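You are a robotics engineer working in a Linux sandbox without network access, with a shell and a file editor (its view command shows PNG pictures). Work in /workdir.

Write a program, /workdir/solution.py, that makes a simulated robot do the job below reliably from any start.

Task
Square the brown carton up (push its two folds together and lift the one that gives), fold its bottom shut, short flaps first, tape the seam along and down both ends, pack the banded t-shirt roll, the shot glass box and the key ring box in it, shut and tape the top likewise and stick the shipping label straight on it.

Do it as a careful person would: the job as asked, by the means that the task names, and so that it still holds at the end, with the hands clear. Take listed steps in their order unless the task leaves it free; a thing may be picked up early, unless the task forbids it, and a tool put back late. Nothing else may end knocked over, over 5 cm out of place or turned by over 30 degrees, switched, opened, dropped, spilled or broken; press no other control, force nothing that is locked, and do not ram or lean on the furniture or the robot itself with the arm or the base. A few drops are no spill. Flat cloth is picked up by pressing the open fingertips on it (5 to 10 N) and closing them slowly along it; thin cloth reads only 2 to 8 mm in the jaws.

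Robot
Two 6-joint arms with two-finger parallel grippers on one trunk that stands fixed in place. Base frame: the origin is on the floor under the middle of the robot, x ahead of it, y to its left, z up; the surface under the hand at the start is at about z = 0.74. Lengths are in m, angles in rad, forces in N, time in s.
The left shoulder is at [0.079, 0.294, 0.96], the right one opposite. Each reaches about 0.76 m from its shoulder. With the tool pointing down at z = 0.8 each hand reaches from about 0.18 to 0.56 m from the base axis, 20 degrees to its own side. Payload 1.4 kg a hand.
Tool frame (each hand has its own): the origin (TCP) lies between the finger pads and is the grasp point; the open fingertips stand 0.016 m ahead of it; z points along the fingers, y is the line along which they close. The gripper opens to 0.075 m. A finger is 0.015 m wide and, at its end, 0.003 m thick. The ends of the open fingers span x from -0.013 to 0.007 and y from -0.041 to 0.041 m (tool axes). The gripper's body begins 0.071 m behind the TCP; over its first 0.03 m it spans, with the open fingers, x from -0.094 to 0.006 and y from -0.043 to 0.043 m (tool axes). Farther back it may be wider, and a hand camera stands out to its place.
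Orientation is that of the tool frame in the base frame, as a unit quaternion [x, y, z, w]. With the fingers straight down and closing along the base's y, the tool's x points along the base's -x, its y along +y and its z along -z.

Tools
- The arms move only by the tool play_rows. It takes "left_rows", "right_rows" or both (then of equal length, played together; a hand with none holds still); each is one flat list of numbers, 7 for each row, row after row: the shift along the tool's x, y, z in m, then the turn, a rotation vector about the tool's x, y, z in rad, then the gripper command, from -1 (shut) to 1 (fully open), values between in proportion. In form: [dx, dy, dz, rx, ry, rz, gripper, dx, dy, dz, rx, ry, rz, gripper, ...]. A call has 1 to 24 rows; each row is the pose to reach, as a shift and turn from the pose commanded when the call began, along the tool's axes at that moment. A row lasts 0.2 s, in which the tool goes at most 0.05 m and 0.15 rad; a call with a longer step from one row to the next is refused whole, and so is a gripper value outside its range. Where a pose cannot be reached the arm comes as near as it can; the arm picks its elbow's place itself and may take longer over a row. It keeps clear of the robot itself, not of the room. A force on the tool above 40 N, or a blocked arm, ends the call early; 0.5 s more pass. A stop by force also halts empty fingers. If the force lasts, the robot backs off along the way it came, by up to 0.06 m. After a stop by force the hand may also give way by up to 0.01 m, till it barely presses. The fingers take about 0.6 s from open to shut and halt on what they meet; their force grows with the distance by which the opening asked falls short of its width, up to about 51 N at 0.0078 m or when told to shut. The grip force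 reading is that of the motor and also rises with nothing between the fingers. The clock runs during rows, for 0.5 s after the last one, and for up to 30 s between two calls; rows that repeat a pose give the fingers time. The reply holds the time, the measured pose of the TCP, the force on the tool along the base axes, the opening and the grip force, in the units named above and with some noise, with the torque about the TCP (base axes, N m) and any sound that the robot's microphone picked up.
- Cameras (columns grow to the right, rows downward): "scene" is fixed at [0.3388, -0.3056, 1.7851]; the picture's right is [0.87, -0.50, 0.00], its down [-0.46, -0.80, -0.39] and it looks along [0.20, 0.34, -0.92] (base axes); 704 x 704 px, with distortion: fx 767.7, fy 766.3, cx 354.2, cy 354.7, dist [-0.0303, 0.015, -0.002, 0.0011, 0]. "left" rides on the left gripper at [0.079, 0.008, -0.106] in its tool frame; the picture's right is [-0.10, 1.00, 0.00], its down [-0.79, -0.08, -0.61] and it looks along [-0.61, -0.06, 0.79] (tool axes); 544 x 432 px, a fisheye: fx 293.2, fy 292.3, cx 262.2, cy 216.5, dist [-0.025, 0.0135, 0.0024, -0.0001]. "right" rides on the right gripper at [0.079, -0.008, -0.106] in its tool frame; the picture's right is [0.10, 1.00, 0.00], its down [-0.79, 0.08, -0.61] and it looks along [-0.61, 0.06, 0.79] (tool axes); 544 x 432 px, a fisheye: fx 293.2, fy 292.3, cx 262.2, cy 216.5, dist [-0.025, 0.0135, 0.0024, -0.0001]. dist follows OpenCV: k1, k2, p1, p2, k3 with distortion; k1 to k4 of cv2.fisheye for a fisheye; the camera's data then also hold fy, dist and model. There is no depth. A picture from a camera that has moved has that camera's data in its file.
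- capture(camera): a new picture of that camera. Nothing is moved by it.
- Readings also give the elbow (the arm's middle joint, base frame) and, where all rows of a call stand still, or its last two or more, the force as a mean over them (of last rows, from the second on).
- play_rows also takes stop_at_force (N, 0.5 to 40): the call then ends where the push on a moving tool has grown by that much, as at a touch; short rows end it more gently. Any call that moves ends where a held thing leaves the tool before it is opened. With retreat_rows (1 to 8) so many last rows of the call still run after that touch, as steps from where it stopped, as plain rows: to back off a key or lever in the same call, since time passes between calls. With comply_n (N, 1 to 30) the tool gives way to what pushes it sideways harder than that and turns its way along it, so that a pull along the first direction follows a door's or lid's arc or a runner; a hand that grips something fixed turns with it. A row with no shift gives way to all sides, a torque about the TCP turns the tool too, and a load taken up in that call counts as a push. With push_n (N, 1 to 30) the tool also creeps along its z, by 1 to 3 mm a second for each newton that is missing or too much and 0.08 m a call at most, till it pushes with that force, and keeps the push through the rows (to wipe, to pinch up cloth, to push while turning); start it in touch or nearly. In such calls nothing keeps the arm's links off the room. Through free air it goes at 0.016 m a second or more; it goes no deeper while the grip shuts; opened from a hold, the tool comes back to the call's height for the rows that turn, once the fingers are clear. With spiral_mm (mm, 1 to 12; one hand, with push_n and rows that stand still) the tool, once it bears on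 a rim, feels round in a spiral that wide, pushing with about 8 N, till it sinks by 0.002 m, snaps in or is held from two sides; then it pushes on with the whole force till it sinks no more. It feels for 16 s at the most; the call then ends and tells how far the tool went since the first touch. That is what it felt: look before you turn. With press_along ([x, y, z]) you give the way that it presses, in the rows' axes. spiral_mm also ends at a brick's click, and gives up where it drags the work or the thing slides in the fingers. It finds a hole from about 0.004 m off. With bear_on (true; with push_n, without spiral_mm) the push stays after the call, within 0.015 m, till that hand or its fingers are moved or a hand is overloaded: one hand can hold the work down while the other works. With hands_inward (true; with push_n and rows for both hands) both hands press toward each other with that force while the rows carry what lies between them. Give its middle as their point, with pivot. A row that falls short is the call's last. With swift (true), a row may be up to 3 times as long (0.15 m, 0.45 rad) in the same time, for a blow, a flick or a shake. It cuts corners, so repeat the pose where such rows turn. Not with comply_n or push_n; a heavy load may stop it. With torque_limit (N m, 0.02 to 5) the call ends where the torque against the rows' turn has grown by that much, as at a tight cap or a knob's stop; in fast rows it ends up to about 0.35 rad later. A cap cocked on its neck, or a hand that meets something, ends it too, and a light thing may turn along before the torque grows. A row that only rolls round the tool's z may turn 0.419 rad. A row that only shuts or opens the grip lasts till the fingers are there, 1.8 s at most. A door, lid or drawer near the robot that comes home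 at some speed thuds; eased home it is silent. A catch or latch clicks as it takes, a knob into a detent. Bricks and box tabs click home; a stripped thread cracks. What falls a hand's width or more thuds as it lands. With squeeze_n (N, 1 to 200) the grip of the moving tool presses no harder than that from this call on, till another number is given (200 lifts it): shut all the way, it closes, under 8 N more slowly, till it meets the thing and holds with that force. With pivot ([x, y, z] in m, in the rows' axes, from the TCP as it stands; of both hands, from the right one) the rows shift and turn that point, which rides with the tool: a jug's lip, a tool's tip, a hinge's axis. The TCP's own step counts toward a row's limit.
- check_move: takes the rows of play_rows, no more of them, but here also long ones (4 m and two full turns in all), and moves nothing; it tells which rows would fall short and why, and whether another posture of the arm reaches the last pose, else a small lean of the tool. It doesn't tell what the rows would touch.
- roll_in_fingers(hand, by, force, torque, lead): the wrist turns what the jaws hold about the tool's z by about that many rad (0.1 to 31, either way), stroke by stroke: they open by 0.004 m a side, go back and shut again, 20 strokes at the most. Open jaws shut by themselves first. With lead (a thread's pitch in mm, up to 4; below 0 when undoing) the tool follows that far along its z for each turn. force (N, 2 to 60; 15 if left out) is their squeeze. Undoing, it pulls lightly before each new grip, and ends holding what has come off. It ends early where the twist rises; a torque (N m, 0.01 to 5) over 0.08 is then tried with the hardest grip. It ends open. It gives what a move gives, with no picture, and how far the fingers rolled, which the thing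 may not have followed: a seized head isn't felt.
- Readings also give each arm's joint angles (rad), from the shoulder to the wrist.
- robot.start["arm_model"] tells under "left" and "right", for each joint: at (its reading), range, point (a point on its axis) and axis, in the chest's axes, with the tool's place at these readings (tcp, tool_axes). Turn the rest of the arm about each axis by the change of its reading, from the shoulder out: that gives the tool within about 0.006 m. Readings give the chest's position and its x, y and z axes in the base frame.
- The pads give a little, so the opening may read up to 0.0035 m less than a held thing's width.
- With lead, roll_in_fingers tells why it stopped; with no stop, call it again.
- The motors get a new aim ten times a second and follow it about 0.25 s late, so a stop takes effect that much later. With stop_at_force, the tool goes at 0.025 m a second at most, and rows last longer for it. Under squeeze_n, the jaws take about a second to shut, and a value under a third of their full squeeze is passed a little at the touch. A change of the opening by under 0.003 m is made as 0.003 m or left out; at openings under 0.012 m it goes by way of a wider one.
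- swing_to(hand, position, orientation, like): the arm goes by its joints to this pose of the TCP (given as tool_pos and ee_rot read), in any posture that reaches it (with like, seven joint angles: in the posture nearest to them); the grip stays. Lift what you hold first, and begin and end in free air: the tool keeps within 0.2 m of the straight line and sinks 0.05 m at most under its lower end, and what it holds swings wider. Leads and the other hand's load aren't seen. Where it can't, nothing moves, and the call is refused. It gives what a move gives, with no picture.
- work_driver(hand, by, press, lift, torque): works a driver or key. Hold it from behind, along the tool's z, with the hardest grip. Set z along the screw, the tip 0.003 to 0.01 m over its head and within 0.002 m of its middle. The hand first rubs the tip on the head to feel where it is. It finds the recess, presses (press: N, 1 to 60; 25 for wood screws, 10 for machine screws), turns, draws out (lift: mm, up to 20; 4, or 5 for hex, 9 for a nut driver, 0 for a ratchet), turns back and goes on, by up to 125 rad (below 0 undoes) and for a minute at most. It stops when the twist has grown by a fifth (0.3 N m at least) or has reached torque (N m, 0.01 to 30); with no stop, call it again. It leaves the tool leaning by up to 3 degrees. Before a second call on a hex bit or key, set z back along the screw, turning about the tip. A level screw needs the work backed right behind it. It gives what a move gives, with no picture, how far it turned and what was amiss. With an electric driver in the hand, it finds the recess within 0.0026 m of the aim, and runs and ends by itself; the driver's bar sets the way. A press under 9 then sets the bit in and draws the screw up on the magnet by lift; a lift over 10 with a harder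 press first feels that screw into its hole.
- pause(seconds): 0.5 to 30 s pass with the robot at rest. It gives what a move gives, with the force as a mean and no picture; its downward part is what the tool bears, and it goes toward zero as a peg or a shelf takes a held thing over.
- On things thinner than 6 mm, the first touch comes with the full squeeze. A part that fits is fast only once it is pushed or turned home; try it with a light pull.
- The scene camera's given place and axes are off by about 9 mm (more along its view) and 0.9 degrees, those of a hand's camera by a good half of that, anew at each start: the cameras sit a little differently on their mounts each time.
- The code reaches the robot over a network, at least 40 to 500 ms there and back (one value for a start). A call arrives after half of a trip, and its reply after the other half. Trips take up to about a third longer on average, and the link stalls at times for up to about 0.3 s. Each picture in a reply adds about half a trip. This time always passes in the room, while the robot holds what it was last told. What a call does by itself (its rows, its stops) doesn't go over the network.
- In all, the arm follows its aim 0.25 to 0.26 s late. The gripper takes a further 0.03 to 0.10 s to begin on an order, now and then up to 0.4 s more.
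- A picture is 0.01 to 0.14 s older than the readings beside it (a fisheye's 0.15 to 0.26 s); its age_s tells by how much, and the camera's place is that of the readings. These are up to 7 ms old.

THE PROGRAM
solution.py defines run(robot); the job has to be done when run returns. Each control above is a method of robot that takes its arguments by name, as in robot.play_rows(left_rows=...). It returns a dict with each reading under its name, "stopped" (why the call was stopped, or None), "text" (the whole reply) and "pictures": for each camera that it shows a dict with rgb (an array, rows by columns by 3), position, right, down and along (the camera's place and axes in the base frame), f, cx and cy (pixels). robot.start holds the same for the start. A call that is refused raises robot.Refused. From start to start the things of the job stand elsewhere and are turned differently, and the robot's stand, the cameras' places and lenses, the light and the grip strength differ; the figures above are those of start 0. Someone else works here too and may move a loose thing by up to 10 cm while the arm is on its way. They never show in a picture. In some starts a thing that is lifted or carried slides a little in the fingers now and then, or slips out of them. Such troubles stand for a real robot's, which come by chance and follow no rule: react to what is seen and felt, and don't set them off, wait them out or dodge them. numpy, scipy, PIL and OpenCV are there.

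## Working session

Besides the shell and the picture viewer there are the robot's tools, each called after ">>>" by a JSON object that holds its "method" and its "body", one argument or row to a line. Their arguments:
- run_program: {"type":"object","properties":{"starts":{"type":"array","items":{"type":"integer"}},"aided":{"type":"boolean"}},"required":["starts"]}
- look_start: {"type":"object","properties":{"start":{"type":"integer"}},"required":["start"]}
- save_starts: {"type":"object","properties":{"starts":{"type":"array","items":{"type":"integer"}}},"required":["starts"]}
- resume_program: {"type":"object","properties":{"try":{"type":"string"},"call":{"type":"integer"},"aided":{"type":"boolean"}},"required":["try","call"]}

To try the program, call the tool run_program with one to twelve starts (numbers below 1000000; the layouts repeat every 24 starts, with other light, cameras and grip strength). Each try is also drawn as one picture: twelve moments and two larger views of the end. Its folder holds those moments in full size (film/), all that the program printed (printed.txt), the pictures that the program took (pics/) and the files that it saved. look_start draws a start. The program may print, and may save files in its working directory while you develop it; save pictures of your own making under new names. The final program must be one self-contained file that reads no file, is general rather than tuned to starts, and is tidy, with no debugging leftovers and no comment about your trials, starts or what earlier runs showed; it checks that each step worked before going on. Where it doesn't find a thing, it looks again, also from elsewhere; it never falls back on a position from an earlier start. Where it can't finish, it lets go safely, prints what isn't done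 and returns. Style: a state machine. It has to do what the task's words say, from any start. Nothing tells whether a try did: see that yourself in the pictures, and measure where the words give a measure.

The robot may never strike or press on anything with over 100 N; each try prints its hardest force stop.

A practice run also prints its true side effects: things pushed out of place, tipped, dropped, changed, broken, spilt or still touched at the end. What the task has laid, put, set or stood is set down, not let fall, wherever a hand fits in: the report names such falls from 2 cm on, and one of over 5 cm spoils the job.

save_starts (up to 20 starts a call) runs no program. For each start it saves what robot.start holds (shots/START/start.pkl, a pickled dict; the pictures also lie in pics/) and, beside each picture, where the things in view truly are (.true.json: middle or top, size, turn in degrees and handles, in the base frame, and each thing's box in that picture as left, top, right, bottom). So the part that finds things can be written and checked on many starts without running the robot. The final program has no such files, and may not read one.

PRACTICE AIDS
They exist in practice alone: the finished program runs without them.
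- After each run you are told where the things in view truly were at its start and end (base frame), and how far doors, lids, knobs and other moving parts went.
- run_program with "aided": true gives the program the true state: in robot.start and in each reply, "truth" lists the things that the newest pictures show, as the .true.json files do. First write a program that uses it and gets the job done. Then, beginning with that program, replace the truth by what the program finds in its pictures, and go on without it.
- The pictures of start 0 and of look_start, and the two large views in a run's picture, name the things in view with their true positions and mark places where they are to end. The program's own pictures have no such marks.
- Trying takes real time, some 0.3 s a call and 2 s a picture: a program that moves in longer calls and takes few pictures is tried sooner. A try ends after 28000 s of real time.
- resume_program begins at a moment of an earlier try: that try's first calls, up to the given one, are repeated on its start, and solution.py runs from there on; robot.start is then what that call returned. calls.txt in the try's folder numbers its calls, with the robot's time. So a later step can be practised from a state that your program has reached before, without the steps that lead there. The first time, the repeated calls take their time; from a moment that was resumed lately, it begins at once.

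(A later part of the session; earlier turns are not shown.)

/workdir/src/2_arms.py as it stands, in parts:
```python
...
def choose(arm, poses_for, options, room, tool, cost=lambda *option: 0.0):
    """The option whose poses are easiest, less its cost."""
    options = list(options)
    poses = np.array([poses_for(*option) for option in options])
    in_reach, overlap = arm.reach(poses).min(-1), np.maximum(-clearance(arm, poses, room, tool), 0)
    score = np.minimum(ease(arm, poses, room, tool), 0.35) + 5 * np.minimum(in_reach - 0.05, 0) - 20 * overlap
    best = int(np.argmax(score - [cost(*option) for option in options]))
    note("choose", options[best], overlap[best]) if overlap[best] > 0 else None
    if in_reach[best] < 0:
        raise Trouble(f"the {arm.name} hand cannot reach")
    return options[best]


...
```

```bash
cd /workdir; sed -n 801,1000p src/8_job.py; cat dev/dryrun | head -60
```

```text
        finally:
            arm.move([T for T in way[3:0:-1] if T[2, 3] > arm.at[2, 3]] + way[:1], step=0.02)
        return "pack"

    def return_gun(self):
        self.move_gun(self.gun_home)
        self.steps_done = 5
        return "label"

    def label(self):
        """Peels the label off by its free end, lays it on the carton far end first, and holds it while the fingers slide out."""
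        left, right, S = self.left, self.right, label_spot(self.find_carton())
        if label_error(self.view, S) is not None:
            return "wipe"
        L, goal = self.find(LABEL), S @ pose(-0.002 * X)

        def nip_place(slope):
            chord = LABEL_LENGTH / 2 - LABEL_NIP[0] - 0.002 * slope / 40
            return np.array([LABEL_LENGTH / 2 - chord * cos(slope), 0, chord * sin(slope)])

        def lay(slope, askew, flip, jaws=0.0):
            return nip_pose(goal, nip_place(slope), 24, askew, flip, jaws)

        def way_in(*option):
            return [backed(nip_pose(L, LABEL_NIP, *option), back) for back in (0.04, 0)]

        holds = [hold for hold in itertools.product(range(-30, 41, 10), (1, -1))
                 if right.reach([lay(40, *hold), moved(lay(4, *hold), -0.04 * goal[:3, 0])]).min() > 0.12]
        pitch, *hold = choose(right, way_in, [(pitch, *hold) for pitch in range(20, 56, 5) for hold in holds], self.room(LABEL), hand_balls(0.04),
                              lambda pitch, askew, _: 0.006 * abs(pitch - 25) + 0.004 * abs(askew))
        note("label", pitch, hold)
        (before, nip), flip = way_in(pitch, *hold), hold[1]
        self.swing_out(left, apply(goal, grid([-0.06, 0, 0.06], [-0.04, 0, 0.04], [0.03, 0.08])), 20)
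        self.travel(right, before, 0.04, 0.015)
        right.move(nip, step=0.01, hold=1)
        right.settle(nip)
        right.grip(0.016)
        right.move(raised(right.goal, 0.012 * sin(pitch)))
        right.grip(0)
        right.move([moved(nip, L[:3, :3] @ shift) for shift in ([-0.003, 0, 0.025], [-0.01, 0, 0.06], [-0.03, 0, 0.12])], step=0.012)
        right.load = Load(np.array([[0, -flip * 0.005, 0.05, 0.035], [0, -flip * 0.02, 0.09, 0.035]]))
        self.travel(right, raised(lay(40, *hold), 0.025), margin=0.015)
        right.load, view = Load(), self.eyes.scene()
        error = label_error(view, goal @ pose(nip_place(40) + 0.025 * UP - LABEL_NIP), (22, 30, 38))
        if error is None and find_thing(view, LABEL, L) is not None:
            raise Trouble("the label has stayed on its feeder")
        if error is not None and (abs(yaw_of(error)) > 2.5 or abs(error[1, 3]) > 0.005):
            goal = goal @ inv(level(0, error[1, 3], 0, yaw_of(error)))
        right.move(raised(lay(40, *hold), 0.015), step=0.015)
        right.move([raised(lay(40, *hold), -0.003)] + [lay(slope, *hold) for slope in (30, 20, 12, 4)], step=0.007)
        self.travel(left, wiper_pose(S, 0.015, 0, 0.03), 0.04, 0.015)
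        left.move(wiper_pose(S, 0.015, 0), -6 * UP, step=0.01, hold=2)
        right.jaws = 0.012
        right.move(lay(4, *hold, 0.012), hold=3)
        out = moved(lay(4, *hold, 0.012), -0.04 * goal[:3, 0])
        right.move([out, raised(out, 0.03)], step=0.008)
        self.rest(right, 20)
        left.move(raised(left.goal, 0.012), ORIGIN, step=0.02)
        return "wipe"

    def wipe(self):
        """Wipes the label down from its middle outward."""
        left, S = self.left, label_spot(self.carton)
        self.rest(self.right, 20)
        self.travel(left, wiper_pose(S, 0, 0, 0.012), 0.04, 0.015)
        for y in (0, -0.024, 0.024):
            left.move(wiper_pose(S, 0, y, 0.012), step=0.02)
            left.move([wiper_pose(S, s, y) for s in (0, 0.032, -0.032)], -6 * UP, step=0.01)
            left.move(raised(left.goal, 0.012), ORIGIN, step=0.02)
        self.rest(left, 20)
        return "inspect"

    def inspect(self):
        """Looks whether the label lies straight on the shut carton, with both hands clear."""
        S = label_spot(self.find_carton())
        error = self.search(LABEL, lambda view: label_error(view, S), apply(S, PRINT_LOOK.points[::50] * [1, 1, 0]))
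        if abs(yaw_of(error)) > 5:
            print(f"The label is {abs(yaw_of(error)):.0f} degrees askew.")
        for arm in self.arms:
            self.rest(arm, 20)
        self.steps_done = 6
        return None


def run(robot):
    Job(robot).run()
#!/usr/bin/env python3
# dryrun start... : runs the dev build against a robot that goes where it is told
import sys,json,pickle,glob,time
src="".join(open(f).read() for f in sorted(glob.glob('/workdir/src/*.py')))+open('/workdir/dev/harness.py').read()
open('/workdir/tmp/dry.py','w').write(src)
exec(compile(src,'/workdir/tmp/dry.py','exec')); DRY=True; MAX_TROUBLES=0
for a in sys.argv[1:]:
    if '=' in a: exec(a)
QUIET=globals().get('QUIET',True)
def note(*a):
    if not QUIET or str(a[0]).startswith(('!!','**','== END','Trace',*globals().get('SHOW',()))): print('   ',*a)
HANDS=('left','right')
class Fake:
    Refused=KeyError
    def __init__(s,n):
        s.start=pickle.load(open(f'/workdir/shots/{n}/start.pkl','rb')); s.state=dict(s.start); s.truth=[]; s.t=0
        for c in ('left','right','scene'): s.truth+=json.load(open(f'/workdir/shots/{n}/pics/000_{c}.true.json'))['things']
        s.T={h:pose(s.start[h+'_tool_pos'],Rotation.from_quat(s.start[h+'_ee_rot']).as_matrix()) for h in HANDS}
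    def play_rows(s,**kw):
        for h in HANDS:
            if h+'_rows' in kw:
                r=np.reshape(kw[h+'_rows'],(-1,7)); s.T[h]=T=s.T[h]@pose(r[-1,:3],Rotation.from_rotvec(r[-1,3:6]).as_matrix())
                gap=(r[-1,6]+1)*0.0375
                if gap==0:
                    f=sys._getframe()
                    while f and f.f_code.co_name!='pick_up': f=f.f_back
                    gap=f.f_locals['width'] if f else s.state[h+'_finger_gap'] if getattr(JOB,h).held else 0.0025
                s.state={**s.state,h+'_tool_pos':T[:3,3],h+'_ee_rot':Rotation.from_matrix(T[:3,:3]).as_quat(),h+'_finger_gap':gap}
        s.t+=0.2*len(r)+0.7
        return {**s.state,'text':'heard: rip rip','stopped':None,'time':s.t}
    def capture(s,camera): return {**s.state,'pictures':s.start['pictures'],'truth':s.truth,'time':s.t}
def dry_check(rig,paths):
    n=len(next(iter(paths.values()))); P={h:np.array(paths.get(h,[h.goal]*n)) for h in rig.arms}
    B={h:h.balls(h.solve(P[h])[0],h.tool) for h in rig.arms}; L,R=B.values()
    D=(np.linalg.norm(L[0][:,:,None]-R[0][:,None],axis=-1)-L[1][:,None]-R[1]); d=D.min()
    if d<-0.004: note('!!ARMS',JOB.state,where(),round(d,3),[int(i) for i in np.unravel_index(D.argmin(),D.shape)])
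    if JOB.carton is None: return
    for h in paths:
        for name,T in JOB.places.items():
            c=min((box_distance(B[h][0],b)-B[h][1]).min() for b in thing_boxes(name,T))
            g=sys._getframe(); mine=set()
            while g:
                if g.f_code.co_name in('pick_up','set_down'): mine.add(g.f_locals['name'])
                g=g.f_back
            if c<0.0 and name not in mine and not (JOB.state=='pack' and abs(T[2,3]-TABLE-2*BOARD)<1e-6) and not (h.held and h.held.name==name) and not (name==LABEL and JOB.state=='label'): note('!!HIT',JOB.state,where(),h.name,name,round(c,3))
        c=(Room([],JOB.clutter).distances(B[h][0])[...,0]-B[h][1]).min()
        if c<-0.002: note('!!CLUTTER',JOB.state,where(),h.name,round(c,3))
_p2=Rig.play
def _ideal(self,paths,pushes=None,**o):
    _p2(self,paths,pushes,**o)
    for a in paths:
        G=a.goal; f=sys._getframe()
        while f and f.f_code.co_name not in('up_near_end','down_far_end'): f=f.f_back
        if f and a.held:
            k=f.f_locals['self']; L=f.f_locals
            if f.f_code.co_name=='down_far_end':
                if L.get('s',0)>0.118: G=raised(G,-0.006)
            else:
                if a.push@k.along>3.9 and 'wall' not in L: G=moved(G,-0.011*k.along)
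                if a.push[2]<-3.9 and 'beside_wall' not in L: G=raised(G,0.0065)
```

```bash
cd /workdir; time X='SHOW=("fold","stand","label","choose")' dev/dryall 0 1 2 5 7 9 > tmp/with.txt; cat tmp/with.txt | head -120
```

```text
start 0 [0. 0.]
    stand (np.float64(0.0), 40, 1, 10)
    fold left 0 [  0.015 -20.     -1.   ]
    fold left 2 [-0.03 20.    1.  ]
    fold right 3 [ 0. 30.  1.]
    choose [-0.093 58.     1.   ] 0.00459144948536409
    fold right 3 [-0.093 58.     1.   ]
    fold left 2 [-0.015 10.     1.   ]
    choose [-0.093 70.     1.   ] 0.0019093935593686405
    label 45 [30, -1]
start 1 [0.   0.05]
    choose (0, 0, 18, 0) 0.0022878813180209345
    !!HIT park 1750:pick_up<put_aside right label -0.006
    !!HIT park 1750:grip<pick_up<put_aside right label -0.002
    choose (0, 0, 0, 0) 1.8372947406130116e-05
    stand (np.float64(0.0), 50, 1, 10)
    fold left 0 [  0.015 -20.     -1.   ]
    fold left 2 [-0.03 20.    1.  ]
    fold right 3 [ 0. 30.  1.]
    choose [-0.093 58.     1.   ] 0.004591449485364229
    fold right 3 [-0.093 58.     1.   ]
    fold left 2 [-0.015 10.     1.   ]
    choose [-0.093 70.     1.   ] 0.0019093935593686821
    label 25 [10, -1]
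start 2 [-0.05 -0.05]
    stand (np.float64(0.0), 40, 1, 14)
    fold left 0 [  0.015 -20.     -1.   ]
    fold left 2 [-0.03 20.    1.  ]
    fold right 3 [ 0. 30.  1.]
    choose [-0.093 58.     1.   ] 0.004591449485364243
    fold right 3 [-0.093 58.     1.   ]
    fold left 2 [-0.015 10.     1.   ]
    choose [-0.093 70.     1.   ] 0.0019093935593687099
    label 25 [0, -1]
start 5 [-0.05  0.05]
    choose (0, 0, 0, 0) 0.0013101176813428653
    stand (np.float64(0.0), 40, 1, 14)
    fold left 0 [  0.015 -20.     -1.   ]
    fold left 2 [-0.03 20.    1.  ]
    fold right 3 [ 0. 30.  1.]
    choose [-0.093 58.     1.   ] 0.004591449485364215
    fold right 3 [-0.093 58.     1.   ]
    fold left 2 [-0.015 10.     1.   ]
    choose [-0.093 70.     1.   ] 0.0019093935593687793
    label 40 [20, -1]
start 7 [-0.05 -0.1 ]
    !!HIT square_up 1870:travel<travel right label -0.008
    !!HIT square_up 1874: right label -0.008
    !!HIT square_up 1875: right label -0.012
    stand (np.float64(0.025), 50, 1, 18)
    fold left 0 [  0.015 -20.     -1.   ]
    fold left 2 [-0.03 20.    1.  ]
    fold right 3 [ 0. 30.  1.]
    choose [-0.093 58.     1.   ] 0.004591449485364229
    fold right 3 [-0.093 58.     1.   ]
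    fold left 2 [-0.015 10.     1.   ]
    choose [-0.093 70.     1.   ] 0.0019093935593687376
    label 40 [0, -1]
start 9 [-0.05 -0.05]
    stand (np.float64(0.0), 35, 1, 14)
    fold left 0 [  0.015 -20.     -1.   ]
    fold left 2 [-0.03 20.    1.  ]
    fold right 3 [ 0. 30.  1.]
    choose [-0.093 58.     1.   ] 0.00459144948536409
    fold right 3 [-0.093 58.     1.   ]
    fold left 2 [-0.015 10.     1.   ]
    choose [-0.093 70.     1.   ] 0.0019093935593687099
    label 30 [10, -1]
real	1m47.903s
user	3m28.959s
sys	0m2.296s
```

```bash
cd /workdir; cp src/2_arms.py tmp/2_arms_keep.py; sed -i 's/ - 20 \* overlap$/ - 0 * overlap/' src/2_arms.py; X='SHOW=("fold","stand","label","choose")' dev/dryall 0 1 2 5 7 9 > tmp/without.txt; cp tmp/2_arms_keep.py src/2_arms.py; diff tmp/with.txt tmp/without.txt
```

```text
1a2,4
>     choose (-10, 180, 0, 0) 0.006501300848336954
>     !!CLUTTER park 1750:pick_up<put_aside right -0.007
>     !!CLUTTER park 1750:grip<pick_up<put_aside right -0.007
36a40,42
>     choose (0, 180, 0, 0) 0.012614835296630808
>     !!CLUTTER park 1750:pick_up<put_aside right -0.013
>     !!CLUTTER park 1750:grip<pick_up<put_aside right -0.013
46a53
>     choose [  0. -10.] 0.001313046294154692
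```

```bash
cd /workdir; sed -i '/note("choose"/d' src/2_arms.py; dev/build 130:337:78 CHECKS=False 'STOP_AT="place_flat"'; ls runs | tail -3
```

```text
resume 130_start337 call 78 ck_0078_park.pkl
130_start345
130_start346
130_start347
```

>>> {"method": "resume_program", "body": {
  "try": "130_start337",
  "call": 78
}}

```text
start 337: the program ran to its end; ended at 291 s after 77 calls; force stops 0; side effects: none; picture: runs/131_start337/film.png
truly, at the start (base frame, m): banded t-shirt roll middle [0.426, 0.371, 0.76], turned 81.0 degrees; brown carton inside top [0.511, 0.166, 0.818], turned -107.0 degrees; shot glass box middle [0.591, -0.169, 0.762], turned -99.0 degrees; key ring box middle [0.406, -0.133, 0.753], turned -25.0 degrees; shipping label middle [0.681, -0.152, 0.815], turned -90.0 degrees; silicone wrap middle [0.472, -0.348, 0.772], turned -90.0 degrees; brown carton back bottom flap middle [0.424, 0.036, 0.751], turned to 0.0 degrees (shut 90.0, open 0.0); brown carton front bottom flap middle [0.468, 0.179, 0.742], turned to 0.0 degrees (shut 90.0, open 0.0); brown carton left bottom flap middle [0.481, 0.206, 0.748], turned to 0.0 degrees (shut 90.0, open 0.0); brown carton right bottom flap middle [0.419, 0.006, 0.744], turned to -0.0 degrees (shut 90.0, open 0.0); silicone wrap middle [0.472, -0.265, 0.772], turned -90.0 degrees; white shot glass middle [0.467, -0.626, 0.78], turned -90.0 degrees; oven rack middle [0.532, -0.49, 0.799], turned -90.0 degrees; silicone wrap middle [0.555, -0.348, 0.772], turned -90.0 degrees; brown carton back wall middle [0.509, 0.009, 0.751], turned to 178.0 degrees (shut 90.0, open 0.0); brown carton left wall middle [0.562, 0.181, 0.748], turned to 2.0 degrees (shut 90.0, open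 0.0)
truly, at the end (base frame, m): banded t-shirt roll middle [0.3, 0.319, 0.76], turned 1.0 degrees; brown carton inside top [0.511, 0.166, 0.818], turned -107.0 degrees; shot glass box middle [0.584, -0.173, 0.762], turned -102.0 degrees; key ring box middle [0.406, -0.133, 0.753], turned -25.0 degrees; shipping label middle [0.681, -0.152, 0.815], turned -90.0 degrees; silicone wrap middle [0.555, -0.265, 0.772], turned -90.0 degrees; silicone wrap middle [0.472, -0.265, 0.772], turned -90.0 degrees; silicone wrap middle [0.555, -0.348, 0.772], turned -90.0 degrees; silicone wrap middle [0.472, -0.348, 0.772], turned -90.0 degrees; label feeder middle [0.707, -0.152, 0.777], turned -90.0 degrees; brown carton right top flap middle [0.581, -0.044, 0.744], turned to -0.0 degrees (shut 90.0, open 0.0); brown carton right wall middle [0.5, -0.02, 0.744], turned to 2.0 degrees (shut 90.0, open 0.0); brown carton back top flap middle [0.594, -0.017, 0.751], turned to 0.0 degrees (shut 90.0, open 0.0); hold-down cross middle [0.674, -0.325, 0.748], turned -87.0 degrees; brown carton back wall middle [0.509, 0.009, 0.751], turned to 178.0 degrees (shut 90.0, open 0.0); brown carton right bottom flap middle [0.419, 0.006, 0.744], turned to -0.0 degrees (shut 90.0, open 0.0)
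truly, parts that move: brown carton back bottom flap turns from 90 (shut) to 0 (open) degrees: 0 at the start, 0 to 0 on the way, 0 at the end; brown carton front bottom flap turns from 90 (shut) to 0 (open) degrees: 0 at the start, 0 to 0 on the way, 0 at the end; brown carton left bottom flap turns from 90 (shut) to 0 (open) degrees: 0 at the start, 0 to 0 on the way, 0 at the end; brown carton right bottom flap turns from 90 (shut) to 0 (open) degrees: -0 at the start, -0 to -0 on the way, -0 at the end; brown carton back wall turns from 90 (shut) to 0 (open) degrees: 178 at the start, 178 to 178 on the way, 178 at the end; brown carton left wall turns from 90 (shut) to 0 (open) degrees: 2 at the start, 2 to 2 on the way, 2 at the end; brown carton right wall turns from 90 (shut) to 0 (open) degrees: 2 at the start, 2 to 2 on the way, 2 at the end; brown carton back top flap turns from 90 (shut) to 0 (open) degrees: 0 at the start, 0 to 0 on the way, 0 at the end
park: stopped in row 3 (right hand): the held thing left the tool; the commanded pose is now the measured one
park: stopped in row 3 (right hand): the held thing left the tool; the commanded pose is now the measured one
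park: stopped in row 3 (right hand): the held thing left the tool; the commanded pose is now the measured one
park: stopped in row 3 (right hand): the held thing left the tool; the commanded pose is now the measured one
park: stopped in row 3 (right hand): the held thing left the tool; the commanded pose is now the measured one
Not done: square the carton up; fold and tape the bottom; pack the goods; fold and tape the top; put the tape gun back; stick the label on
```

```bash
cd /workdir; ls runs/131_start337 | head -30; cat runs/131_start337/log.txt | head -80; cat runs/131_start337/calls.txt | tail -80 | cut -c1-200
```

```text
calls.txt
ck_0078_park.pkl
ck_0093_park.pkl
ck_0109_park.pkl
ck_0125_park.pkl
ck_0140_park.pkl
film
film.png
log.txt
moves.txt
pics
printed.txt
solution.py
views.pkl
== park #78 t=158
  #79 scene find_thing shot glass box [ 0.589 -0.168  0.74 ] yaw -99.4 (0.3s)
  #82 right still_there shot glass box 0.86 [1.8 1.8 0.3]
   >> #85 stopped in row 3 (right hand): the held thing left the tool; the commanded pose is now the measured one
** TROUBLE park #87 stopped in row 3 (right hand): the held thing left the tool; the commanded pose is now the measured one ['park:1749', 'put_aside:1737', 'pick_up:1373']
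== park #93 t=184
  #95 scene find_thing shot glass box [ 0.585 -0.17   0.74 ] yaw -99.4 (0.3s)
  #98 right still_there shot glass box 0.87 [1.8 1.6 0.3]
   >> #101 stopped in row 3 (right hand): the held thing left the tool; the commanded pose is now the measured one
** TROUBLE park #103 stopped in row 3 (right hand): the held thing left the tool; the commanded pose is now the measured one ['park:1749', 'put_aside:1737', 'pick_up:1373']
== park #109 t=212
  #111 scene find_thing shot glass box [ 0.582 -0.17   0.74 ] yaw -99.7 (0.2s)
  #114 right still_there shot glass box 0.83 [ 2.6 -1.5  0.6]
   >> #117 stopped in row 3 (right hand): the held thing left the tool; the commanded pose is now the measured one
** TROUBLE park #119 stopped in row 3 (right hand): the held thing left the tool; the commanded pose is now the measured one ['park:1749', 'put_aside:1737', 'pick_up:1373']
== park #125 t=240
  #127 scene find_thing shot glass box [ 0.581 -0.171  0.74 ] yaw -100.3 (0.3s)
  #130 right still_there shot glass box 0.93 [ 2.6 -1.6  0.3]
   >> #133 stopped in row 3 (right hand): the held thing left the tool; the commanded pose is now the measured one
** TROUBLE park #135 stopped in row 3 (right hand): the held thing left the tool; the commanded pose is now the measured one ['park:1749', 'put_aside:1737', 'pick_up:1373']
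== park #140 t=266
  #142 scene find_thing shot glass box [ 0.581 -0.172  0.74 ] yaw -101.4 (0.3s)
  #145 right still_there shot glass box 0.91 [ 2.8 -2.   0.3]
   >> #148 stopped in row 3 (right hand): the held thing left the tool; the commanded pose is now the measured one
** TROUBLE park #150 stopped in row 3 (right hand): the held thing left the tool; the commanded pose is now the measured one ['park:1749', 'put_aside:1737', 'pick_up:1373']
== END park #155 t=291
76 154.9 s play_rows
77 157.0 s play_rows
78 158.2 s play_rows
79 158.6 s capture
80 160.1 s play_rows
81 164.7 s play_rows
82 165.1 s capture
83 167.0 s play_rows
84 169.8 s play_rows
85 172.5 s play_rows
86 173.5 s swing_to
87 174.4 s swing_to
88 175.5 s play_rows
89 177.4 s play_rows
90 179.1 s play_rows
91 180.2 s play_rows
92 182.0 s play_rows
93 183.8 s play_rows
94 187.6 s play_rows
95 188.0 s capture
96 189.8 s play_rows
97 193.7 s play_rows
98 194.2 s capture
99 196.1 s play_rows
100 198.8 s play_rows
101 201.4 s play_rows
102 202.5 s swing_to
103 203.5 s swing_to
104 204.4 s play_rows
105 206.2 s play_rows
106 207.8 s play_rows
107 208.8 s play_rows
108 210.7 s play_rows
109 212.3 s play_rows
110 216.1 s play_rows
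111 216.4 s capture
112 218.1 s play_rows
113 221.6 s play_rows
114 221.8 s capture
115 223.8 s play_rows
116 226.3 s play_rows
117 228.9 s play_rows
118 229.9 s swing_to
119 230.9 s swing_to
120 232.0 s play_rows
121 233.9 s play_rows
122 235.5 s play_rows
123 236.5 s play_rows
124 238.3 s play_rows
125 240.0 s play_rows
126 243.4 s play_rows
127 243.8 s capture
128 245.8 s play_rows
129 249.2 s play_rows
130 249.6 s capture
131 251.4 s play_rows
132 253.9 s play_rows
133 256.6 s play_rows
134 257.6 s swing_to
135 258.6 s swing_to
136 259.5 s play_rows
137 261.3 s play_rows
138 262.3 s play_rows
139 264.1 s play_rows
140 265.7 s play_rows
141 269.2 s play_rows
142 269.5 s capture
143 271.6 s play_rows
144 275.1 s play_rows
145 275.3 s capture
146 277.3 s play_rows
147 279.7 s play_rows
148 281.4 s play_rows
149 282.4 s swing_to
150 283.4 s swing_to
151 284.4 s play_rows
152 286.3 s play_rows
153 287.4 s play_rows
154 289.2 s play_rows
155 290.9 s play_rows
```

View /workdir/runs/131_start337/film.png

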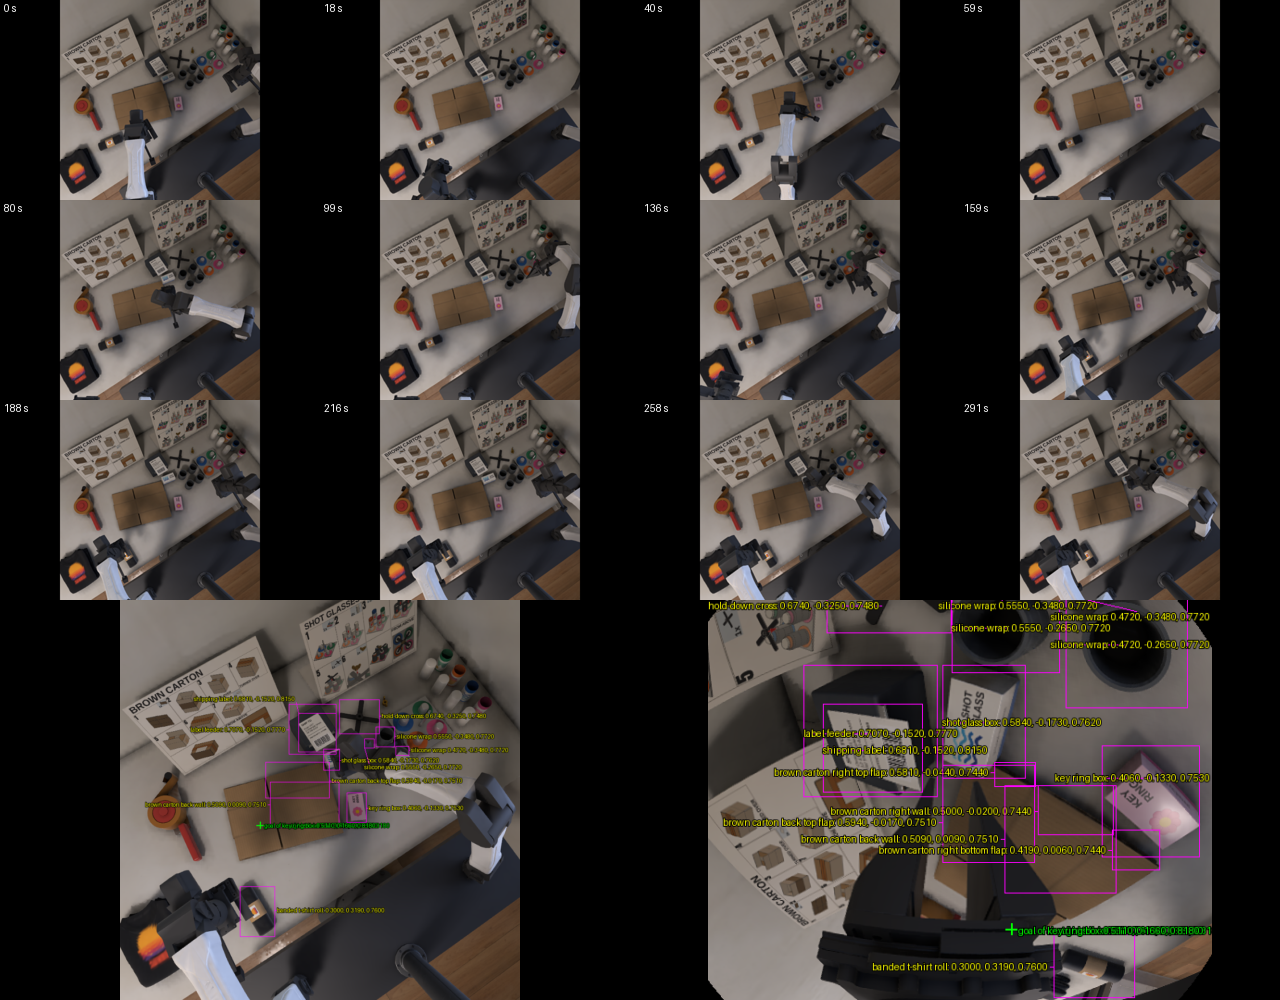

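```bash
cd /workdir; grep -n "#8[2-9]\|#9[89]\|#10[01]\|#11[4-7]\|#13[0-3]\|#14[5-8]" runs/131_start337/moves.txt | cut -c1-260; echo; grep -v "^  #" runs/130_start337/log.txt | sed -n 1,40p | cut -c1-200; cat src/3_things.py
```

```text
3:#83 park 1749 r 4 at [ 587 -166  775] F [-2  1  1] q [0.22 0.88 0.   1.42 0.49 1.7  1.95] gap 0.065 miss 4
4:#84 park 1749 r 5 at [ 590 -166  776] F [-2  0  0] q [0.22 0.88 0.   1.41 0.48 1.7  1.95] gap 0.0511 miss 5
5:#85 park 1749 r 3 at [ 573 -165  830] F [-5 -1  2] q [0.23 0.73 0.   1.47 0.59 1.71 1.96] gap 0.0203 miss 3
6:#88 park None l 1 at [299 320 830] F [ 0 -1  0] q [-0.07  0.16  0.    2.26  0.65  1.58 -0.03] gap 0.0737 miss 0
7:#89 park None l 5 at [299 320 830] F [0 0 1] q [-0.07  0.16  0.    2.26  0.65  1.58 -0.03] gap 0.0737 miss 0
15:#99 park 1749 r 4 at [ 583 -168  773] F [-3  0  1] q [0.22 0.87 0.   1.45 0.47 1.71 1.95] gap 0.0654 miss 3
16:#100 park 1749 r 5 at [ 586 -167  774] F [1 1 1] q [0.22 0.87 0.   1.44 0.46 1.7  1.95] gap 0.0521 miss 4
17:#101 park 1749 r 3 at [ 570 -164  827] F [-8 -2  0] q [0.24 0.72 0.   1.49 0.56 1.71 1.96] gap 0.0219 miss 5
27:#115 park 1749 r 4 at [ 577 -193  775] F [-6 -2  3] q [ 0.37  0.89  0.    1.46  0.33  1.82 -1.07] gap 0.0648 miss 3
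28:#116 park 1749 r 5 at [ 578 -193  775] F [-2  1  1] q [ 0.36  0.89  0.    1.46  0.33  1.82 -1.07] gap 0.0543 miss 3
29:#117 park 1749 r 3 at [ 558 -188  825] F [-2 -1 -1] q [ 0.39  0.73  0.    1.54  0.41  1.83 -1.04] gap 0.0268 miss 5
39:#131 park 1749 r 4 at [ 576 -192  774] F [-8 -3  2] q [ 0.31  0.81  0.    1.6   0.18  1.64 -1.11] gap 0.0644 miss 2
40:#132 park 1749 r 5 at [ 578 -192  776] F [ 0 -1  1] q [ 0.31  0.81  0.    1.6   0.18  1.64 -1.12] gap 0.0536 miss 4
41:#133 park 1749 r 3 at [ 556 -189  828] F [-4  0  0] q [ 0.34  0.64  0.    1.68  0.26  1.66 -1.09] gap 0.022 miss 5
50:#146 park 1749 r 4 at [ 575 -194  775] F [-3 -1  0] q [ 0.31  0.81  0.    1.6   0.19  1.65 -1.1 ] gap 0.0648 miss 3
51:#147 park 1749 r 5 at [ 577 -193  775] F [0 1 0] q [ 0.31  0.81  0.    1.6   0.18  1.65 -1.1 ] gap 0.0545 miss 3
52:#148 park 1749 r 3 at [ 556 -189  828] F [-2 -2 -1] q [ 0.34  0.64  0.    1.68  0.26  1.66 -1.08] gap 0.0384 miss 5

== calibrate #0 t=0
calibration 12 111 [1.839 4.383] [array([ 0.1,  0.5, -0.3,  3.7, -0.7, -1.9]), array([-0.1,  0.7,  0.5,  2.2, -1.1, -0.8])]
== survey #56 t=103
spot tape gun [ 0.475  0.285 70.   ] 0.035 0.21
== park #65 t=131
spot t-shirt roll [0.3  0.32 0.  ] 0.04 0.26
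== park #78 t=158
** TROUBLE park #83 the shot glass box is not in the jaws ['park:1735', 'put_aside:1723', 'pick_up:1359']
== park #89 t=175
** TROUBLE park #95 the shot glass box is not in the jaws ['park:1735', 'put_aside:1723', 'pick_up:1359']
== park #101 t=198
** TROUBLE park #107 the shot glass box is not in the jaws ['park:1735', 'put_aside:1723', 'pick_up:1359']
== park #113 t=219
** TROUBLE park #119 the shot glass box is not in the jaws ['park:1735', 'put_aside:1723', 'pick_up:1359']
== park #124 t=239
spot shot glass box [ 0.28 -0.32 30.  ] 0.046 0.3
== park #137 t=270
spot key ring box [ 0.32 -0.4  15.  ] 0.031 0.33
== park #149 t=294
== place_flat #149 t=294
opening room 0.3112 1.3
lags [array([ 4., -1.,  0.]), array([-1., -1., -0.])]
lags [array([ 4., -1.,  0.]), array([-1., -1., -0.])]
opening room 1.3 1.3
== prise #162 t=320
slid 0.0073
ledge 0.0016 [np.float64(-0.0026150000920771577), np.float64(0.0007312916701804895)] [-0.121  0.108 -0.001]
lag [-0.006 -0.013 -0.017]
== square_up #175 t=356
pin -0.0029
== stand_up #184 t=381
stand (np.float64(0.0), 35, 1, 10)
== fetch_gun #196 t=415
spot tape gun [ 0.525  0.335 50.   ] 0.076 0.2
== close #222 t=463
== fold_short #224 t=463
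fold left 0 [  0. -10.  -1.]
fold left 2 [-0.015 20.     1.   ]
== latch #256 t=543
lean 76
# ------------------------------------------------------------------------------------------------------------ things

HALF_LONG, HALF_WIDE, HALF_HIGH, FLAP, BOARD = 0.1067, 0.0767, 0.053, 0.074, 0.0035
SHORT_FLAPS, LONG_FLAPS = (0, 2), (1, 3)
FLAT_SHEAR = 88.0


@dataclass(frozen=True)
class Carton:
    """The carton. Its frame has x along the seam and z out of the end that is being worked on.

    The sides are numbered from +x round by +y. `flaps` and `under` tell how far the flaps at this end and at the other
    are folded in; `shear` is how far the walls are from square."""
    frame: np.ndarray
    shear: float = 0.0
    flaps: tuple = (0.0, 0.0, 0.0, 0.0)
    under: tuple = (0.0, 0.0, 0.0, 0.0)

    @property
    def standing(self):
        return self.frame[2, 2] > 0.7

    def hinge(self, k):
        """The frame of a flap's crease: x along it, y inward, z up the wall."""
        across = np.array([sin(self.shear), cos(self.shear), 0.0])
        sign = 1 if k < 2 else -1
        if k in LONG_FLAPS:
            inside, axes = sign * (HALF_WIDE - BOARD / 2) * across + 0.051 * UP, axes_zy(UP, -sign * Y)
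        else:
            inside, axes = sign * (HALF_LONG - BOARD / 2) * X + 0.047 * UP, axes_zx(UP, sign * across)
        return self.frame @ pose(inside - BOARD / 2 * axes[:, 1], axes)

    def flap(self, k, angle=None):
        return self.hinge(k) @ pose(axes=rot(X, -(self.flaps[k] if angle is None else angle)))

    def folded(self, k, angle):
        return replace(self, flaps=tuple(float(angle) if i == k else a for i, a in enumerate(self.flaps)))

    def at(self, frame):
        return replace(self, frame=frame)

    def reversed(self):
        """The same carton, with the other end as the one that is being worked on."""
        order = (0, 3, 2, 1)
        return Carton(self.frame @ pose(axes=rot(X, 180)), -self.shear, tuple(self.under[k] for k in order),
                      tuple(self.flaps[k] for k in order))

    def boxes(self, skip=None):
        """Its shape as obstacles, which may leave one flap out."""
        half = np.array([HALF_LONG + HALF_WIDE * abs(sin(self.shear)), HALF_WIDE * cos(self.shear)]) + 0.003
        shapes = [box(self.frame, [*-half, -HALF_HIGH - FLAP * cos(min(self.under))], [*half, HALF_HIGH])]
        for k in range(4):
            n = 0.105 if k in LONG_FLAPS else 0.074
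            if k != skip:
                shapes.append(box(self.flap(k), [-n, -0.002, 0], [n, 0.002, FLAP]))
        return shapes


def lying(x, y, yaw, shear):
    """The carton on a long wall, with the end that is being worked on to the left of the seam's direction."""
    axes = rot(UP, yaw) @ np.column_stack([X, -UP, Y])
    return Carton(pose([x, y, TABLE + BOARD + (HALF_WIDE - BOARD / 2) * cos(shear)], axes), shear)


Good = namedtuple("Good", "size hand grip_height squeeze side lean")
GOODS = {"t-shirt roll": Good((0.15, 0.054, 0.04), "left", 0.026, 15, 0.036, 20),
         "shot glass box": Good((0.088, 0.045, 0.045), "right", 0.032, 15, 0.028, 10),
         "key ring box": Good((0.09, 0.05, 0.026), "right", 0.024, 15, 0.028, 6)}
CARTON, GUN, LABEL = "carton", "tape gun", "label"

# The gun's frame is in the middle of its handle, with x toward the head and z up while it lies on its side.
GUN_HEIGHT, GUN_WEIGHT, HANDLE_WIDTH, ROLLER_RADIUS = TABLE + 0.029, 3.8, 0.022, 0.0125
ROLLER, ROLL_TOP, GUN_MIDDLE = np.array([[0.234, -0.033, 0.0], [0.127, 0.027, 0.024], [0.115, 0.01, 0.0]])
TAPE_GRIP = pose([0.045, 0, -0.004], axes_zx(-UP, X))
GUN_BALLS = np.array([[-0.045, 0, 0, 0.02], [-0.015, 0, 0, 0.02], [0.015, 0, 0, 0.02], [0.05, 0, 0, 0.02], [0.127, 0.027, 0, 0.058],
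                      [0.1, -0.01, -0.018, 0.014], [0.19, -0.015, 0, 0.026], [0.234, -0.033, 0.014, 0.0135],
                      [0.234, -0.033, -0.014, 0.0135]])

# The label's frame is in its middle, with x away from the end that overhangs the feeder.
LABEL_HEIGHT, LABEL_LENGTH, LABEL_NIP = TABLE + 0.075, 0.114, np.array([-0.04, 0, 0])
HEIGHTS = {GUN: GUN_HEIGHT, LABEL: LABEL_HEIGHT}


def thing_boxes(name, T):
    """The shape of a loose thing, or of the label with its feeder, at a pose."""
    if name == GUN:
        return [box(T, [-0.06, -0.012, -0.029], [0.06, 0.012, 0.016]), box(T, [0.06, -0.03, -0.029], [0.185, 0.082, 0.029]),
                box(T, [0.18, -0.047, -0.029], [0.248, 0.02, 0.029])]
    if name == LABEL:
        return [box(T, [-0.033, -0.06, -0.075], [0.085, 0.06, 0]), box(T, [-0.057, -0.038, -0.002], [0, 0.038, 0])]
    length, width, height = GOODS[name].size
    return [box(T, [-length / 2, -width / 2, 0], [length / 2, width / 2, height])]
```

```bash
cd /workdir; python3 dev/pic 131:337 3 0.8 82 98 114 130 145 79
```

```text
(no output)
```

View /workdir/tmp/a.png

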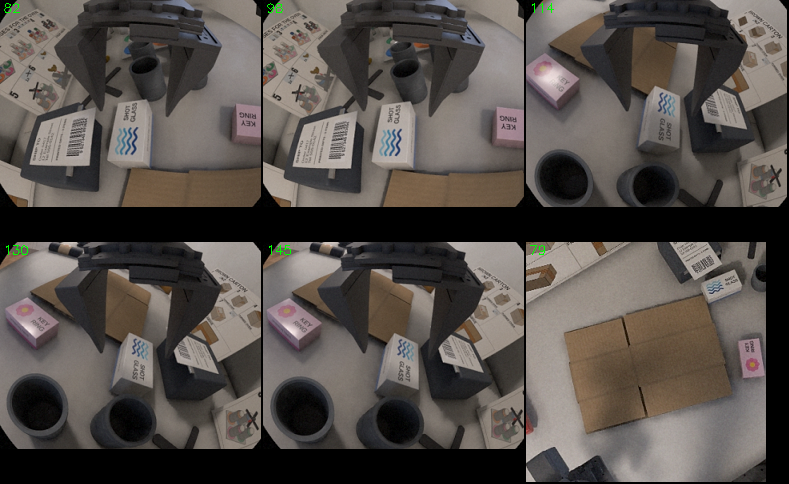

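```bash
cd /workdir; grep "park 173" runs/130_start337/moves.txt | sed -n 8,60p | cut -c1-200; diff <(sed -n '/def pick_up/,/def set_down/p' tmp/src_129/7_bench.py) <(sed -n '/def pick_up/,/def set_down/p' src/7_bench.py)
```

```text
#75 park 1735 l 4 at [301 320 771] F [1 0 1] q [-0.07  0.34  0.    2.35  0.39  1.58 -0.03] gap 0.0538 miss 3
#76 park 1735 l 2 at [301 320 766] F [1 0 2] q [-0.07  0.35  0.    2.35  0.37  1.58 -0.03] gap 0.0538 miss 3
#77 park 1735 l 5 at [300 320 766] F [0 0 1] q [-0.07  0.35  0.    2.35  0.36  1.58 -0.03] gap 0.0737 miss 2
#78 park 1735 l 2 at [297 320 829] F [-2  0 -2] q [-0.07  0.16  0.    2.27  0.65  1.58 -0.03] gap 0.0737 miss 3
#80 park 1735 r 1 at [ 330 -368  868] F [-2  0  1] q [-0.24  0.43  0.    1.81  1.07  1.59  0.01] gap 0.065 miss 1
#81 park 1735 r 13 at [ 587 -180  839] F [-4  0  0] q [0.11 1.03 0.   0.87 1.13 1.42 1.85] gap 0.065 miss 3
#83 park 1735 r 4 at [ 584 -171  795] F [-8 -3  7] q [0.12 1.09 0.   0.92 1.03 1.41 1.87] gap 0.0646 miss 24
#90 park 1734 r 16 at [ 313 -303 1002] F [2 0 3] q [ 0.   -0.23  0.    1.92  1.1   1.58  0.01] gap 0.065 miss 2
#92 park 1735 r 15 at [ 568 -164  835] F [-3  0  0] q [0.24 0.71 0.   1.48 0.6  1.7  1.96] gap 0.065 miss 2
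#94 park 1735 r 4 at [ 586 -169  773] F [-4 -1  1] q [0.22 0.88 0.   1.43 0.48 1.7  1.95] gap 0.065 miss 2
#95 park 1735 r 5 at [ 589 -168  775] F [2 0 2] q [0.22 0.88 0.   1.42 0.48 1.7  1.95] gap 0.0511 miss 3
#102 park 1734 r 15 at [ 316 -304 1001] F [2 1 0] q [ 0.   -0.22  0.    1.92  1.09  1.59  0.01] gap 0.0511 miss 3
#104 park 1735 r 1 at [ 316 -303 1001] F [0 0 0] q [ 0.   -0.22  0.    1.92  1.09  1.59  0.02] gap 0.0652 miss 3
#105 park 1735 r 17 at [ 586 -179  838] F [-3 -1 -1] q [0.11 1.02 0.   0.9  1.11 1.43 1.87] gap 0.0652 miss 2
#107 park 1735 r 4 at [ 584 -171  795] F [-8 -1  6] q [0.12 1.08 0.   0.94 1.02 1.42 1.89] gap 0.0648 miss 24
#114 park 1734 r 17 at [ 314 -302 1003] F [1 1 1] q [ 0.   -0.23  0.    1.92  1.1   1.58  0.02] gap 0.0652 miss 2
#116 park 1735 r 1 at [ 314 -302 1003] F [1 1 1] q [ 0.   -0.23  0.    1.92  1.1   1.58  0.02] gap 0.0652 miss 2
#117 park 1735 r 17 at [ 585 -181  839] F [-1  1  0] q [0.1  1.01 0.   0.9  1.11 1.42 1.87] gap 0.0652 miss 4
#119 park 1735 r 4 at [ 583 -171  792] F [-12  -2   6] q [0.12 1.08 0.   0.96 1.01 1.42 1.89] gap 0.0648 miss 21
#125 park 1734 r 17 at [ 314 -302 1003] F [2 0 1] q [ 0.01 -0.23  0.    1.92  1.11  1.59  0.02] gap 0.0652 miss 2
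#127 park 1735 r 1 at [ 314 -302 1003] F [1 1 1] q [ 0.01 -0.23  0.    1.92  1.11  1.59  0.02] gap 0.0652 miss 2
#128 park 1735 r 15 at [ 573 -168  838] F [-3 -1  1] q [0.21 0.83 0.   1.22 0.87 1.65 1.96] gap 0.0652 miss 3
#130 park 1735 r 4 at [ 583 -166  776] F [6 1 0] q [0.21 0.97 0.   1.22 0.74 1.65 1.96] gap 0.065 miss 5
#131 park 1735 r 5 at [ 587 -168  775] F [-1  1  0] q [0.2  0.98 0.   1.21 0.73 1.66 1.96] gap 0.0486 miss 3
#132 park 1735 r 3 at [ 585 -168  829] F [11  2 -2] q [0.2  0.9  0.   1.12 0.9  1.65 1.96] gap 0.0462 miss 4
#133 park 1735 r 23 at [ 278 -320  824] F [ 1  0 -1] q [-0.08  0.19  0.    2.3   0.7   1.44 -0.59] gap 0.0462 miss 2
#134 park 1735 r 4 at [ 281 -320  786] F [-1  1 11] q [-0.07  0.3   0.    2.35  0.53  1.44 -0.59] gap 0.0462 miss 11
#135 park 1735 r 2 at [ 281 -320  785] F [-3  2 17] q [-0.08  0.31  0.    2.34  0.53  1.44 -0.59] gap 0.0464 miss 15
#136 park 1735 r 5 at [ 280 -319  787] F [0 0 1] q [-0.07  0.3   0.    2.34  0.54  1.44 -0.59] gap 0.0654 miss 17 STRAIN [ -1  55  20 -76   3  -4] 18
#137 park 1735 r 2 at [ 284 -328  835] F [ 0  0 -3] q [-0.1   0.18  0.    2.24  0.77  1.44 -0.62] gap 0.0654 miss 2
#139 park 1735 r 1 at [ 285 -328  835] F [ 2  0 -1] q [-0.11  0.18  0.    2.24  0.76  1.44 -0.63] gap 0.0703 miss 2
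#140 park 1735 r 9 at [ 402 -133  829] F [-5 -2  1] q [0.39 0.59 0.   1.65 0.83 1.58 0.84] gap 0.0703 miss 1
#142 park 1735 r 4 at [ 404 -133  767] F [-1 -2  0] q [0.39 0.72 0.   1.71 0.64 1.58 0.84] gap 0.0703 miss 3
#143 park 1735 r 5 at [ 404 -133  766] F [0 0 1] q [0.39 0.73 0.   1.71 0.64 1.59 0.84] gap 0.049 miss 2
#144 park 1735 r 3 at [ 403 -132  823] F [-3 -4 -2] q [0.39 0.61 0.   1.64 0.83 1.59 0.84] gap 0.049 miss 1
#145 park 1735 r 13 at [ 321 -398  815] F [-2  0 -1] q [-0.28  0.31  0.    2.15  0.62  1.6  -0.53] gap 0.049 miss 2
#146 park 1735 r 4 at [ 321 -400  769] F [0 1 1] q [-0.28  0.44  0.    2.2   0.44  1.6  -0.53] gap 0.049 miss 3
#147 park 1735 r 2 at [ 321 -400  766] F [0 1 3] q [-0.28  0.45  0.    2.2   0.42  1.6  -0.53] gap 0.049 miss 4
#148 park 1735 r 5 at [ 321 -400  764] F [1 0 2] q [-0.28  0.46  0.    2.21  0.41  1.59 -0.53] gap 0.0701 miss 2
#149 park 1735 r 2 at [ 319 -398  828] F [-5  0 -1] q [-0.28  0.28  0.    2.13  0.67  1.59 -0.53] gap 0.0701 miss 2
2c2
<         """Takes a thing from the table by the grip that `grip_for` gives for its place, and returns that grip."""
---
>         """Takes a thing from the table by the grip that `grip_for` gives for its place. Tilted jaws turn it square to themselves."""
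7c7
<         if arm.at[2, 3] - arm.goal[2, 3] > 0.012 or abs(arm.grip(0, squeeze) - width) > 0.006:
---
>         if arm.at[2, 3] - arm.goal[2, 3] > 0.012 or not 0.86 < arm.grip(0, squeeze) / width < 1.25:
9,10c9,12
<         arm.held, arm.load = Held(name, grip, place), carried(name, grip)
<         arm.move(raised(place @ grip, 0.06), step=0.02)
---
>         tilt = rot(X, np.degrees(np.arctan(grip[2, 1] / grip[1, 1])))
>         square = pose(grip[:3, 3], tilt.T @ grip[:3, :3])
>         arm.held, arm.load = Held(name, square, place), carried(name, square)
>         arm.move(place @ moved(grip, 0.06 * tilt @ UP), step=0.02)
13d14
<         return grip
```

```bash
cd /workdir; for d in runs/*_start*; do n=${d##*start}; r=${d#runs/}; r=${r%%_*}; if [ $((n%24)) = 1 ] && [ $r -ge 90 ] 2>/dev/null; then echo $d; grep "TROUBLE park\|^spot shot" $d/log.txt 2>/dev/null| cut -c1-140; cat $d/printed.txt | head -5 | cut -c1-120; fi; done; echo; grep -l "TROUBLE park" runs/1[0-3]*_start*/log.txt | while read f; do echo $f $(grep -c "TROUBLE park" $f); done | awk '$2>1'
```

```text
runs/090_start1
runs/091_start1
runs/092_start1
runs/093_start1
runs/103_start1
spot shot glass box [ 0.28 -0.32  0.  ] 0.051 0.26
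runs/116_start121
spot shot glass box [ 0.28 -0.32  0.  ] 0.051 0.26
runs/127_start313
** TROUBLE park #76 stopped in row 12 (left hand): the held thing left the tool; the commanded pose is now the measured one ['park:1720', 'p
** TROUBLE park #105 the shot glass box is not in the jaws ['park:1720', 'put_aside:1708', 'pick_up:1345']
** TROUBLE park #120 stopped in row 3 (right hand): the held thing left the tool; the commanded pose is now the measured one ['park:1720', '
spot shot glass box [ 0.28 -0.32 15.  ] 0.047 0.2
park: stopped in row 12 (left hand): the held thing left the tool; the commanded pose is now the measured one
park: the shot glass box is not in the jaws
park: stopped in row 3 (right hand): the held thing left the tool; the commanded pose is now the measured one
runs/130_start337
** TROUBLE park #83 the shot glass box is not in the jaws ['park:1735', 'put_aside:1723', 'pick_up:1359']
** TROUBLE park #95 the shot glass box is not in the jaws ['park:1735', 'put_aside:1723', 'pick_up:1359']
** TROUBLE park #107 the shot glass box is not in the jaws ['park:1735', 'put_aside:1723', 'pick_up:1359']
** TROUBLE park #119 the shot glass box is not in the jaws ['park:1735', 'put_aside:1723', 'pick_up:1359']
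spot shot glass box [ 0.28 -0.32 30.  ] 0.046 0.3
park: the shot glass box is not in the jaws
park: the shot glass box is not in the jaws
park: the shot glass box is not in the jaws
park: the shot glass box is not in the jaws
runs/131_start337
** TROUBLE park #87 stopped in row 3 (right hand): the held thing left the tool; the commanded pose is now the measured one ['park:1749', 'p
** TROUBLE park #103 stopped in row 3 (right hand): the held thing left the tool; the commanded pose is now the measured one ['park:1749', '
** TROUBLE park #119 stopped in row 3 (right hand): the held thing left the tool; the commanded pose is now the measured one ['park:1749', '
** TROUBLE park #135 stopped in row 3 (right hand): the held thing left the tool; the commanded pose is now the measured one ['park:1749', '
** TROUBLE park #150 stopped in row 3 (right hand): the held thing left the tool; the commanded pose is now the measured one ['park:1749', '
park: stopped in row 3 (right hand): the held thing left the tool; the commanded pose is now the measured one
park: stopped in row 3 (right hand): the held thing left the tool; the commanded pose is now the measured one
park: stopped in row 3 (right hand): the held thing left the tool; the commanded pose is now the measured one
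park: stopped in row 3 (right hand): the held thing left the tool; the commanded pose is now the measured one
park: stopped in row 3 (right hand): the held thing left the tool; the commanded pose is now the measured one

runs/116_start117/log.txt 2
runs/127_start313/log.txt 3
runs/130_start337/log.txt 4
runs/130_start341/log.txt 5
runs/131_start337/log.txt 5
```

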